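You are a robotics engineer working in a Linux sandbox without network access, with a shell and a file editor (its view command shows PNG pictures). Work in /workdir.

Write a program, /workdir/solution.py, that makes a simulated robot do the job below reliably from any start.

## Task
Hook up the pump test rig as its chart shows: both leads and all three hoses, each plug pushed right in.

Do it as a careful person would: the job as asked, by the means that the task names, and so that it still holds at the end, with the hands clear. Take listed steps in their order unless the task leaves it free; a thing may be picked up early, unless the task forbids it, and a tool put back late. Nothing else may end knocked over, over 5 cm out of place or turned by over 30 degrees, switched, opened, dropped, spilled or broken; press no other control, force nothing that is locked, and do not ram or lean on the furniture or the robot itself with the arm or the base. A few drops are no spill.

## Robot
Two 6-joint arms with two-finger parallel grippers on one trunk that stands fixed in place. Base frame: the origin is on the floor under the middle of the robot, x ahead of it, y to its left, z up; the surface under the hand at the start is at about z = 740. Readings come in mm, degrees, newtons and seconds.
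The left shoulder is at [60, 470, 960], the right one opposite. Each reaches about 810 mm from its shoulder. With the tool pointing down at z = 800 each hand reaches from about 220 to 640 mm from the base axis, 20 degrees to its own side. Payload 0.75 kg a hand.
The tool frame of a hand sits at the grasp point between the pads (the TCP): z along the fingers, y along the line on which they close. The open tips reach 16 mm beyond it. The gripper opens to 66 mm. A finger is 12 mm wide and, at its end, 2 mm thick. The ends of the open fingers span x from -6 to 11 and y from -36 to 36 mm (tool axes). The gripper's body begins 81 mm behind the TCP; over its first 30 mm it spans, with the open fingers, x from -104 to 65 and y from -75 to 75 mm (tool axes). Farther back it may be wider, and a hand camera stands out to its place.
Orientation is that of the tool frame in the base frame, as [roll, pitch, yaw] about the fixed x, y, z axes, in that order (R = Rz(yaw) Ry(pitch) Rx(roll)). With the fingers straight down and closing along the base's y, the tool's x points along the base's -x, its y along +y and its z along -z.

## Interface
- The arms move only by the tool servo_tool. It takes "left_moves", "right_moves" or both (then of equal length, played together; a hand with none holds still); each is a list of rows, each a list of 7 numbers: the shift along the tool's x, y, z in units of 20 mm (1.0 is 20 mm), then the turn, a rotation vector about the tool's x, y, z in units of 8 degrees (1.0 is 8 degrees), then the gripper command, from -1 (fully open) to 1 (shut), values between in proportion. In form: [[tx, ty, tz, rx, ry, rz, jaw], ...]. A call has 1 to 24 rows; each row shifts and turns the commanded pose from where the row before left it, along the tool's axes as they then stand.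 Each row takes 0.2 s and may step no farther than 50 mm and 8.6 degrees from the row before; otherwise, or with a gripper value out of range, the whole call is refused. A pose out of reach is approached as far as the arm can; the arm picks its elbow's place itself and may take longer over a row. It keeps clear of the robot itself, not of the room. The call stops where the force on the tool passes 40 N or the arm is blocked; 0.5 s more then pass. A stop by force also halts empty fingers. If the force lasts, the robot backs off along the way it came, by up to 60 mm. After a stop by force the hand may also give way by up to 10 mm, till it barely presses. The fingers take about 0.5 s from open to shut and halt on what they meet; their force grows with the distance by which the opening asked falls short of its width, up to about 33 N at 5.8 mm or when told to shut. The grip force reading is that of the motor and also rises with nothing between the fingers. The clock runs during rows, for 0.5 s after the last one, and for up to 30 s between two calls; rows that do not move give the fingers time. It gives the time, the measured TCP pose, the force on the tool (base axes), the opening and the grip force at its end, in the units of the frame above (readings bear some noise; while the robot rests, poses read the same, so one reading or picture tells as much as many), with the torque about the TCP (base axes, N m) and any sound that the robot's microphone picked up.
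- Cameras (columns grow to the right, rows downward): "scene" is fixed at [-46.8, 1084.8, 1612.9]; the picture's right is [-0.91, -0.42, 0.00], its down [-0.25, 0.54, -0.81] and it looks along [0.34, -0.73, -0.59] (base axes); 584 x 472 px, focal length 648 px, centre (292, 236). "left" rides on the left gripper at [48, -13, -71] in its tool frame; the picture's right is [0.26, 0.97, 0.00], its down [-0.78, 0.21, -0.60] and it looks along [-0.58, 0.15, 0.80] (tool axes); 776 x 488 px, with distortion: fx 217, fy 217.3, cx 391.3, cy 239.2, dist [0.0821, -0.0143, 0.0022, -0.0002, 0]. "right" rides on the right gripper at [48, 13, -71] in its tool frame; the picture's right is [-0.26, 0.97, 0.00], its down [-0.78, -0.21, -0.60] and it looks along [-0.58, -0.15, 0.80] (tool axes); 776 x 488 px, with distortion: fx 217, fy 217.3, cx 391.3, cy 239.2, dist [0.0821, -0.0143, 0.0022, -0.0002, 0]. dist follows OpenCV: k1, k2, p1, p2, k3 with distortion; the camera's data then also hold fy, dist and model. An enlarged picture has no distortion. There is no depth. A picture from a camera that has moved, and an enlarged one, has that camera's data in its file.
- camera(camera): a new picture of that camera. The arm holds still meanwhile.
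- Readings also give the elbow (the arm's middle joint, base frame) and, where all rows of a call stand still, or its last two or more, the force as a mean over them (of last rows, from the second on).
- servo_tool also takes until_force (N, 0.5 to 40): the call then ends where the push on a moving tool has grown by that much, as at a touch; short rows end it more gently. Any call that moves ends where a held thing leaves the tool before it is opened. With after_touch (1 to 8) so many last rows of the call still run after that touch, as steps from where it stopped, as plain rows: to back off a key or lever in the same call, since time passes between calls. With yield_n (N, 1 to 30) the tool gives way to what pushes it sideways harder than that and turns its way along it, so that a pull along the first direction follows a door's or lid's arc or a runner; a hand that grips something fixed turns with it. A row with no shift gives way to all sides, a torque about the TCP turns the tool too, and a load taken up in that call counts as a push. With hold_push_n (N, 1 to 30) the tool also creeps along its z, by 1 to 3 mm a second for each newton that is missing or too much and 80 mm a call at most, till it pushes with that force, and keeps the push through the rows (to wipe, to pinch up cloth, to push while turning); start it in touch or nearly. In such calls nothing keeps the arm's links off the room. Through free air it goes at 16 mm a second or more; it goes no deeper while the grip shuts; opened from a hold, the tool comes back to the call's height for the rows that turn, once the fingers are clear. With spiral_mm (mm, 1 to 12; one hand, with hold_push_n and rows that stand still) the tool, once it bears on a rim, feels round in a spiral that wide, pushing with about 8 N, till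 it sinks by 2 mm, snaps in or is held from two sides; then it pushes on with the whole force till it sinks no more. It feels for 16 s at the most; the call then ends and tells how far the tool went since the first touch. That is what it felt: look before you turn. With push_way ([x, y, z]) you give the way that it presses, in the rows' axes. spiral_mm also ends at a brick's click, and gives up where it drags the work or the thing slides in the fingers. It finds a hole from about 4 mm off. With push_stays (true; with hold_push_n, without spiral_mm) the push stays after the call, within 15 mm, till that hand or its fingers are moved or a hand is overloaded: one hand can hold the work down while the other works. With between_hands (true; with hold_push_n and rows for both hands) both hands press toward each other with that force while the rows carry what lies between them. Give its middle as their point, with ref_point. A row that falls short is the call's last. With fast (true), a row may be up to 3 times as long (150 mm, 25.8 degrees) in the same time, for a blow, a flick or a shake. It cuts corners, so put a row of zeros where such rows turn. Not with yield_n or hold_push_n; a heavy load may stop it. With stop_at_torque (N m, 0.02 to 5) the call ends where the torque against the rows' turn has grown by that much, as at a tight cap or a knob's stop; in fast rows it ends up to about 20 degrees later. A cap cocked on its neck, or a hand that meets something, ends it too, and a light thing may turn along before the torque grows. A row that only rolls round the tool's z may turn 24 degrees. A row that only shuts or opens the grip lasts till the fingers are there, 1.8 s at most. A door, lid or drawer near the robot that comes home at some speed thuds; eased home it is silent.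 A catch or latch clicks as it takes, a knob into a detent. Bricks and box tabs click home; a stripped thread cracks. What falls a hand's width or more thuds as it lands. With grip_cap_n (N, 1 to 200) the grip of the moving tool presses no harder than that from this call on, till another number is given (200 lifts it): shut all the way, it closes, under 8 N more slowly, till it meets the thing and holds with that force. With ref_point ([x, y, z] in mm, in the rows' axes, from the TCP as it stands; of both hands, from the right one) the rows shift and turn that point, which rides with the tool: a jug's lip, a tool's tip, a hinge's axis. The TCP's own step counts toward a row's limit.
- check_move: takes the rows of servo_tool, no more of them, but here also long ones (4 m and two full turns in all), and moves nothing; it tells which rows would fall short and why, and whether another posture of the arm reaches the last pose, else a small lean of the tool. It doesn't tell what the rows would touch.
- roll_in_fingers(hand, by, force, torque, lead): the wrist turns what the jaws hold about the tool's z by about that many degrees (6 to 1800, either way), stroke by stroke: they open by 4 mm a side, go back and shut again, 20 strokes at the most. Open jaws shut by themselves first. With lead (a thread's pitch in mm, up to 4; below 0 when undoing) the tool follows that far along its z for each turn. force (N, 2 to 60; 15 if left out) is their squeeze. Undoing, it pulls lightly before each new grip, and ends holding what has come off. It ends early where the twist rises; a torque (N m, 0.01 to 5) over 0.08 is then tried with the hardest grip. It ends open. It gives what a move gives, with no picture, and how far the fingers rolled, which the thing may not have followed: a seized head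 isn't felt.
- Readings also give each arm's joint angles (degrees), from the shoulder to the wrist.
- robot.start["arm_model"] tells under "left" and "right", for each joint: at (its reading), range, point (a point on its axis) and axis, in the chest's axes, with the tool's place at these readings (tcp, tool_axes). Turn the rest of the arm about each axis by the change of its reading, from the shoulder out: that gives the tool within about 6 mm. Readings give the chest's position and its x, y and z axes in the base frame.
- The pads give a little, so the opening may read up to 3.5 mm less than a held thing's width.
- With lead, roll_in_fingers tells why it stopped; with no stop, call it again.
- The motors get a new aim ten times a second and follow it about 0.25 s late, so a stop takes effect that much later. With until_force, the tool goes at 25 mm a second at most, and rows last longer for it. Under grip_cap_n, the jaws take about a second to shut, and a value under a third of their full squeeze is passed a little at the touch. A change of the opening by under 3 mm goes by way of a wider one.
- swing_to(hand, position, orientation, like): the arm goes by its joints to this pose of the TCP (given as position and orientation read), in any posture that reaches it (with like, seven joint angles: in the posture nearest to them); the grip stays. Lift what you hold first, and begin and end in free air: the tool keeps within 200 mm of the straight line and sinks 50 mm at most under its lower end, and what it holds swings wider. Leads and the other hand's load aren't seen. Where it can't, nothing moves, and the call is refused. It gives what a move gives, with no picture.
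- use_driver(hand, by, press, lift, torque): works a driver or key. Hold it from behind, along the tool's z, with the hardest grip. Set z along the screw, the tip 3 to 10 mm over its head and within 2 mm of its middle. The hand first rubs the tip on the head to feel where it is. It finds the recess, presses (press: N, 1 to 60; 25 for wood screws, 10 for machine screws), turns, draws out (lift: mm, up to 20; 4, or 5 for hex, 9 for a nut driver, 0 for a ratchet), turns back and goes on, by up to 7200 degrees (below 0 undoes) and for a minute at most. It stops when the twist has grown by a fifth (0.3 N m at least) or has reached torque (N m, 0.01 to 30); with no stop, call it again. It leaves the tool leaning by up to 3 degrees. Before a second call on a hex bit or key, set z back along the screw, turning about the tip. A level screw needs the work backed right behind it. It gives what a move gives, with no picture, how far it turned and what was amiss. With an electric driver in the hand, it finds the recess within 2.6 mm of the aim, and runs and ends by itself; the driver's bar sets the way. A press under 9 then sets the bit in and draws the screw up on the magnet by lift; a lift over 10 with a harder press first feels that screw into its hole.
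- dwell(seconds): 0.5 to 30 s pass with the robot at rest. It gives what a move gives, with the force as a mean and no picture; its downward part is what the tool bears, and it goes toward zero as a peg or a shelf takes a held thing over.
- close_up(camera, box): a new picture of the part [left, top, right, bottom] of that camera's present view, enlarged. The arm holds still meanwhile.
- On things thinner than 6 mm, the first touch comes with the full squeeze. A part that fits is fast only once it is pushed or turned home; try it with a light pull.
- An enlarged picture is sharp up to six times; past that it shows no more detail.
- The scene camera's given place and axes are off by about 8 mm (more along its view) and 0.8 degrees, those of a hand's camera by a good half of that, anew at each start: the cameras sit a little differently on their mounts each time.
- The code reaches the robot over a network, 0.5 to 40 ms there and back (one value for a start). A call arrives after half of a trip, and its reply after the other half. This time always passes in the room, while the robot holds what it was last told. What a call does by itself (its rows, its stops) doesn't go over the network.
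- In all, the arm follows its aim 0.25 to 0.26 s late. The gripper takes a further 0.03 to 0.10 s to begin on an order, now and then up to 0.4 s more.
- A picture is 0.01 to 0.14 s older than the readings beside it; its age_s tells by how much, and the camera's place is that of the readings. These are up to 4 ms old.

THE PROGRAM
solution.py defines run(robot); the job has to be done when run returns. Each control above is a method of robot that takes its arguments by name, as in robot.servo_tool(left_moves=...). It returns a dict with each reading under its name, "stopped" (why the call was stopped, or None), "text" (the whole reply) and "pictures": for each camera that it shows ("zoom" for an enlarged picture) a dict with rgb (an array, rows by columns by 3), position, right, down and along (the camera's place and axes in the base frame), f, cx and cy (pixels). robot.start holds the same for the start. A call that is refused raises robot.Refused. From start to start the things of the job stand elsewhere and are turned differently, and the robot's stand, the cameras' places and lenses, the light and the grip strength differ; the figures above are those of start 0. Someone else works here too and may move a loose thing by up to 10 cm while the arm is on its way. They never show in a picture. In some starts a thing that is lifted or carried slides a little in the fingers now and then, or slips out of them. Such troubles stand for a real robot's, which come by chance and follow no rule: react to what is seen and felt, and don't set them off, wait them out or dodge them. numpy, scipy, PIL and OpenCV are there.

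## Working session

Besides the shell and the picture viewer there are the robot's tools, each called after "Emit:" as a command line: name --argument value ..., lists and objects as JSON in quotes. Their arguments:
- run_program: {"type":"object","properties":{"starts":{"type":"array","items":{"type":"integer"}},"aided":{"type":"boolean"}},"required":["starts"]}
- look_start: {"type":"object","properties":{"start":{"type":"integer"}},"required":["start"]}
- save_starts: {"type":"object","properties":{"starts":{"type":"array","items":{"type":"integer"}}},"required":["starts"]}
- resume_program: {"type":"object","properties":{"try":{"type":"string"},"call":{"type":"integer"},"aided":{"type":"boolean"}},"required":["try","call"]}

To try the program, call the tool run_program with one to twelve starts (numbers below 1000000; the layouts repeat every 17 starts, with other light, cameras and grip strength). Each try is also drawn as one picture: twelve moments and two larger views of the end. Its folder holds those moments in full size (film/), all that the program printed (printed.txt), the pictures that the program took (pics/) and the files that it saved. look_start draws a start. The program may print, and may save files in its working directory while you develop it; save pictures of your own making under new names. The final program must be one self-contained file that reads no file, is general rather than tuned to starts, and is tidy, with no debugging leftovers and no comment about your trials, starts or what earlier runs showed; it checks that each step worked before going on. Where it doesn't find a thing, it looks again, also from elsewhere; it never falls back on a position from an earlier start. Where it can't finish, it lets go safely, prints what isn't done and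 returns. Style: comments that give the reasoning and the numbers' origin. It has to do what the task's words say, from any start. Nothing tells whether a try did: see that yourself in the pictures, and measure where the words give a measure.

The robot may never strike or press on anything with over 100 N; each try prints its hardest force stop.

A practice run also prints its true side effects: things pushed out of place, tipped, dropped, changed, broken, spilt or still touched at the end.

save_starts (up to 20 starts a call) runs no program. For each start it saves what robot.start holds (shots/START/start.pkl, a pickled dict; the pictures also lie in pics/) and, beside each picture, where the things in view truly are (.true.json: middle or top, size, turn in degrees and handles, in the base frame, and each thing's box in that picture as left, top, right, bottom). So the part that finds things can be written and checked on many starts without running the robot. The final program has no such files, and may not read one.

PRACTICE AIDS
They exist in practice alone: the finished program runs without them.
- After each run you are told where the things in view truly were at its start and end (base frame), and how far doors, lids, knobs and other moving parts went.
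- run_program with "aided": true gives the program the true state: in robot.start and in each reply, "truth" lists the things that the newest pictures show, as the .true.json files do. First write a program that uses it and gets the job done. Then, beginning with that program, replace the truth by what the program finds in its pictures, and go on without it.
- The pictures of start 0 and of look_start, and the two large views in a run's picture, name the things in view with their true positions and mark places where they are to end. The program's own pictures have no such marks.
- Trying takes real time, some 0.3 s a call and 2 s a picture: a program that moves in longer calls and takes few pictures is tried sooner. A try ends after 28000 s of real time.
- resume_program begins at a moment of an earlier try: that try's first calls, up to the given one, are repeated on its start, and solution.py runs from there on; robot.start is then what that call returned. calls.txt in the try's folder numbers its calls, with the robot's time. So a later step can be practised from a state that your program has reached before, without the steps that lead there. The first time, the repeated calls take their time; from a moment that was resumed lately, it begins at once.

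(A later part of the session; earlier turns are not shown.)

Emit:
run_program --starts '[103,146,167,184]' --aided true

```text
start 103: the program ran to its end; ended at 843 s after 529 calls; force stops 0; side effects: none; picture: runs/023_start103/film.png
truly, at the start (base frame, mm): red lead middle [358.0, 455.0, 743.0]; red power plug middle [482.0, 451.0, 748.0], turned -108.0 degrees; red power plug middle [460.0, 384.0, 748.0], turned -108.0 degrees; black lead middle [353.0, 198.0, 743.0]; black power plug middle [434.0, 292.0, 748.0], turned -57.0 degrees; black power plug middle [472.0, 233.0, 748.0], turned -57.0 degrees; blue hose middle [397.0, 92.0, 744.0]; blue hose plug middle [508.0, 151.0, 748.0], turned -78.0 degrees; blue hose plug middle [522.0, 83.0, 748.0], turned -78.0 degrees; yellow hose middle [314.0, -34.0, 744.0]; yellow hose plug middle [439.0, -32.0, 748.0], turned -105.0 degrees; yellow hose plug middle [420.0, -100.0, 748.0], turned -105.0 degrees; green hose middle [333.0, -191.0, 744.0]; green hose plug middle [455.0, -163.0, 748.0], turned -93.0 degrees; green hose plug middle [451.0, -233.0, 748.0], turned -93.0 degrees
truly, at the end (base frame, mm): red lead middle [448.0, 340.0, 767.0]; red power plug middle [560.0, 418.0, 792.0], turned -89.0 degrees; red power plug middle [560.0, 268.0, 792.0], turned -90.0 degrees; black lead middle [451.0, 268.0, 766.0]; black power plug middle [560.0, 358.0, 792.0], turned -90.0 degrees; black power plug middle [560.0, 179.0, 792.0], turned -90.0 degrees; blue hose middle [447.0, 54.0, 767.0]; blue hose plug middle [562.0, 123.0, 792.0], turned -90.0 degrees; blue hose plug middle [562.0, -12.0, 792.0], turned -90.0 degrees; yellow hose middle [458.0, -51.0, 771.0];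 yellow hose plug middle [562.0, 67.0, 792.0], turned -89.0 degrees; yellow hose plug middle [562.0, -170.0, 792.0], turned -90.0 degrees; green hose middle [448.0, -157.0, 767.0]; green hose plug middle [562.0, -82.0, 792.0], turned -90.0 degrees; green hose plug middle [562.0, -234.0, 792.0], turned -90.0 degrees; brown spares box right front ear middle [330.0, -521.0, 741.0], turned to -0.0 degrees (shut 90.0, open 0.0)
truly, parts that move: brown spares box right front ear turns from 90 (shut) to 0 (open) degrees: -0 at the start, -0 to -0 on the way, -0 at the end; brown spares box inner wall turns from 90 (shut) to 0 (open) degrees: -0 at the start, -0 to -0 on the way, -0 at the end
All ten plugs are seen right in. missed 0 relay 0 door 2 press 0 stops 0 heard ['thud', 'thud'] calls 529 ["with the blue cable: the fingers hold 0.1 mm, which isn't one plug", "with the black cable: the fingers hold 0.1 mm, which isn't one plug", 'with the red cable: FAULT layback', "with the red cable: the fingers hold 0.0 mm, which isn't one plug", "with the green cable: the fingers hold 0.1 mm, which isn't one plug"]

start 146: the program ran to its end; ended at 1061 s after 640 calls; force stops 0; side effects: none; picture: runs/023_start146/film.png
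truly, at the start (base frame, mm): red lead middle [337.0, 357.0, 743.0]; red power plug middle [460.0, 339.0, 748.0], turned -115.0 degrees; red power plug middle [430.0, 275.0, 748.0], turned -115.0 degrees; black lead middle [324.0, 102.0, 743.0]; black power plug middle [431.0, 164.0, 748.0], turned -76.0 degrees; black power plug middle [448.0, 97.0, 748.0], turned -76.0 degrees; blue hose middle [349.0, -16.0, 744.0]; blue hose plug middle [471.0, 11.0, 748.0], turned -94.0 degrees; blue hose plug middle [466.0, -59.0, 748.0], turned -94.0 degrees; yellow hose middle [305.0, -205.0, 744.0]; yellow hose plug middle [383.0, -107.0, 748.0], turned -55.0 degrees; yellow hose plug middle [424.0, -165.0, 748.0], turned -55.0 degrees; green hose middle [272.0, -204.0, 748.0]; green hose plug middle [390.0, -248.0, 749.0], turned -129.0 degrees; green hose plug middle [346.0, -306.0, 749.0], turned -125.0 degrees; cell pack middle [320.0, -455.0, 748.0], turned 0.0 degrees
truly, at the end (base frame, mm): red lead middle [398.0, 241.0, 767.0]; red power plug middle [510.0, 318.0, 792.0], turned -90.0 degrees; red power plug middle [510.0, 168.0, 792.0], turned -90.0 degrees; black lead middle [400.0, 169.0, 766.0]; black power plug middle [510.0, 258.0, 792.0], turned -89.0 degrees; black power plug middle [510.0, 79.0, 792.0], turned -90.0 degrees; blue hose middle [397.0, -47.0, 766.0]; blue hose plug middle [512.0, 23.0, 792.0], turned -89.0 degrees; blue hose plug middle [512.0, -112.0, 792.0], turned -90.0 degrees; yellow hose middle [407.0, -149.0, 771.0]; yellow hose plug middle [512.0, -33.0, 792.0], turned -90.0 degrees; yellow hose plug middle [512.0, -270.0, 792.0], turned -90.0 degrees; green hose middle [404.0, -259.0, 781.0]; green hose plug middle [512.0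, -182.0, 792.0], turned 90.0 degrees; green hose plug middle [512.0, -334.0, 792.0], turned 90.0 degrees; cell pack middle [320.0, -455.0, 748.0], turned 0.0 degrees
truly, parts that move: brown spares box inner wall turns from 90 (shut) to 0 (open) degrees: -0 at the start, -0 to -0 on the way, -0 at the end
All ten plugs are seen right in. missed 0 relay 0 door 4 press 1 stops 0 heard ['thud'] calls 640 ["with the black cable: the fingers hold 0.0 mm, which isn't one plug", "with the red cable: the fingers hold 0.2 mm, which isn't one plug", 'with the green cable: FAULT layback', "with the green cable: the fingers hold 0.0 mm, which isn't one plug", "with the blue cable: the fingers hold 0.0 mm, which isn't one plug", "with the green cable: the fingers don't get down beside the plug"]

start 167: the program ran to its end; ended at 860 s after 524 calls; force stops 0; side effects: none; picture: runs/023_start167/film.png
truly, at the start (base frame, mm): red lead middle [357.0, 363.0, 743.0]; red power plug middle [480.0, 369.0, 748.0], turned -104.0 degrees; red power plug middle [464.0, 301.0, 748.0], turned -104.0 degrees; black lead middle [359.0, 166.0, 743.0]; black power plug middle [481.0, 184.0, 748.0], turned -98.0 degrees; black power plug middle [472.0, 115.0, 748.0], turned -98.0 degrees; blue hose middle [334.0, 67.0, 744.0]; blue hose plug middle [458.0, 49.0, 748.0], turned -114.0 degrees; blue hose plug middle [429.0, -15.0, 748.0], turned -114.0 degrees; yellow hose middle [290.0, -183.0, 744.0]; yellow hose plug middle [397.0, -109.0, 748.0], turned -66.0 degrees; yellow hose plug middle [412.0, -180.0, 748.0], turned -68.0 degrees; green hose middle [304.0, -299.0, 744.0]; green hose plug middle [421.0, -245.0, 748.0], turned -79.0 degrees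; green hose plug middle [425.0, -315.0, 748.0], turned -80.0 degrees
truly, at the end (base frame, mm): red lead middle [397.0, 292.0, 765.0]; red power plug middle [510.0, 368.0, 792.0], turned -90.0 degrees; red power plug middle [509.0, 218.0, 791.0], turned -90.0 degrees; black lead middle [400.0, 219.0, 767.0]; black power plug middle [510.0, 308.0, 792.0], turned -89.0 degrees; black power plug middle [510.0, 129.0, 792.0], turned -90.0 degrees; blue hose middle [397.0, 2.0, 767.0]; blue hose plug middle [512.0, 73.0, 792.0], turned -90.0 degrees; blue hose plug middle [512.0, -62.0, 792.0], turned -90.0 degrees; yellow hose middle [408.0, -100.0, 770.0]; yellow hose plug middle [512.0, 17.0, 792.0], turned -90.0 degrees; yellow hose plug middle [512.0, -220.0, 792.0], turned -90.0 degrees; green hose middle [398.0, -207.0, 767.0]; green hose plug middle [512.0, -132.0, 792.0], turned -90.0 degrees; green hose plug middle [512.0, -284.0, 792.0], turned -90.0 degrees; cell pack middle [320.0, -405.0, 748.0], turned 0.0 degrees
All ten plugs are seen right in. missed 0 relay 0 door 1 press 0 stops 0 heard ['thud'] calls 524 ["with the red cable: the fingers hold 0.0 mm, which isn't one plug", "with the black cable: the fingers hold 0.3 mm, which isn't one plug", 'with the blue cable: FAULT layback', "with the blue cable: the fingers hold 0.0 mm, which isn't one plug", "with the green cable: the fingers hold 0.0 mm, which isn't one plug"]

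start 184: the program ran to its end; ended at 906 s after 537 calls; force stops 0; side effects: none; picture: runs/023_start184/film.png
truly, at the start (base frame, mm): red lead middle [357.0, 363.0, 743.0]; red power plug middle [480.0, 369.0, 748.0], turned -104.0 degrees; red power plug middle [464.0, 301.0, 748.0], turned -104.0 degrees; black lead middle [359.0, 166.0, 743.0]; black power plug middle [481.0, 184.0, 748.0], turned -98.0 degrees; black power plug middle [472.0, 115.0, 748.0], turned -98.0 degrees; blue hose middle [334.0, 67.0, 744.0]; blue hose plug middle [458.0, 49.0, 748.0], turned -114.0 degrees; blue hose plug middle [429.0, -15.0, 748.0], turned -114.0 degrees; yellow hose middle [290.0, -183.0, 744.0]; yellow hose plug middle [397.0, -109.0, 748.0], turned -66.0 degrees; yellow hose plug middle [412.0, -180.0, 748.0], turned -68.0 degrees; green hose middle [304.0, -299.0, 744.0]; green hose plug middle [421.0, -245.0, 748.0], turned -79.0 degrees; green hose plug middle [425.0, -315.0, 748.0], turned -80.0 degrees
truly, at the end (base frame, mm): red lead middle [398.0, 292.0, 766.0]; red power plug middle [510.0, 368.0, 792.0], turned -90.0 degrees; red power plug middle [510.0, 218.0, 792.0], turned -90.0 degrees; black lead middle [400.0, 219.0, 767.0]; black power plug middle [510.0, 308.0, 792.0], turned -90.0 degrees; black power plug middle [510.0, 129.0, 792.0], turned -90.0 degrees; blue hose middle [397.0, 2.0, 767.0]; blue hose plug middle [512.0, 73.0, 792.0], turned -90.0 degrees; blue hose plug middle [512.0, -62.0, 792.0], turned -90.0 degrees; yellow hose middle [408.0, -100.0, 771.0]; yellow hose plug middle [512.0, 17.0, 792.0], turned -90.0 degrees; yellow hose plug middle [512.0, -220.0, 792.0], turned -90.0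 degrees; green hose middle [398.0, -207.0, 768.0]; green hose plug middle [512.0, -132.0, 792.0], turned -90.0 degrees; green hose plug middle [512.0, -284.0, 792.0], turned -91.0 degrees; cell pack middle [320.0, -405.0, 748.0], turned 0.0 degrees
All ten plugs are seen right in. missed 0 relay 0 door 0 press 0 stops 0 heard [] calls 537 ["with the red cable: the fingers hold 0.0 mm, which isn't one plug", "with the black cable: the fingers hold 0.0 mm, which isn't one plug", 'with the blue cable: FAULT layback', "with the blue cable: the fingers hold 0.2 mm, which isn't one plug", "with the green cable: the fingers hold 0.1 mm, which isn't one plug"]
```

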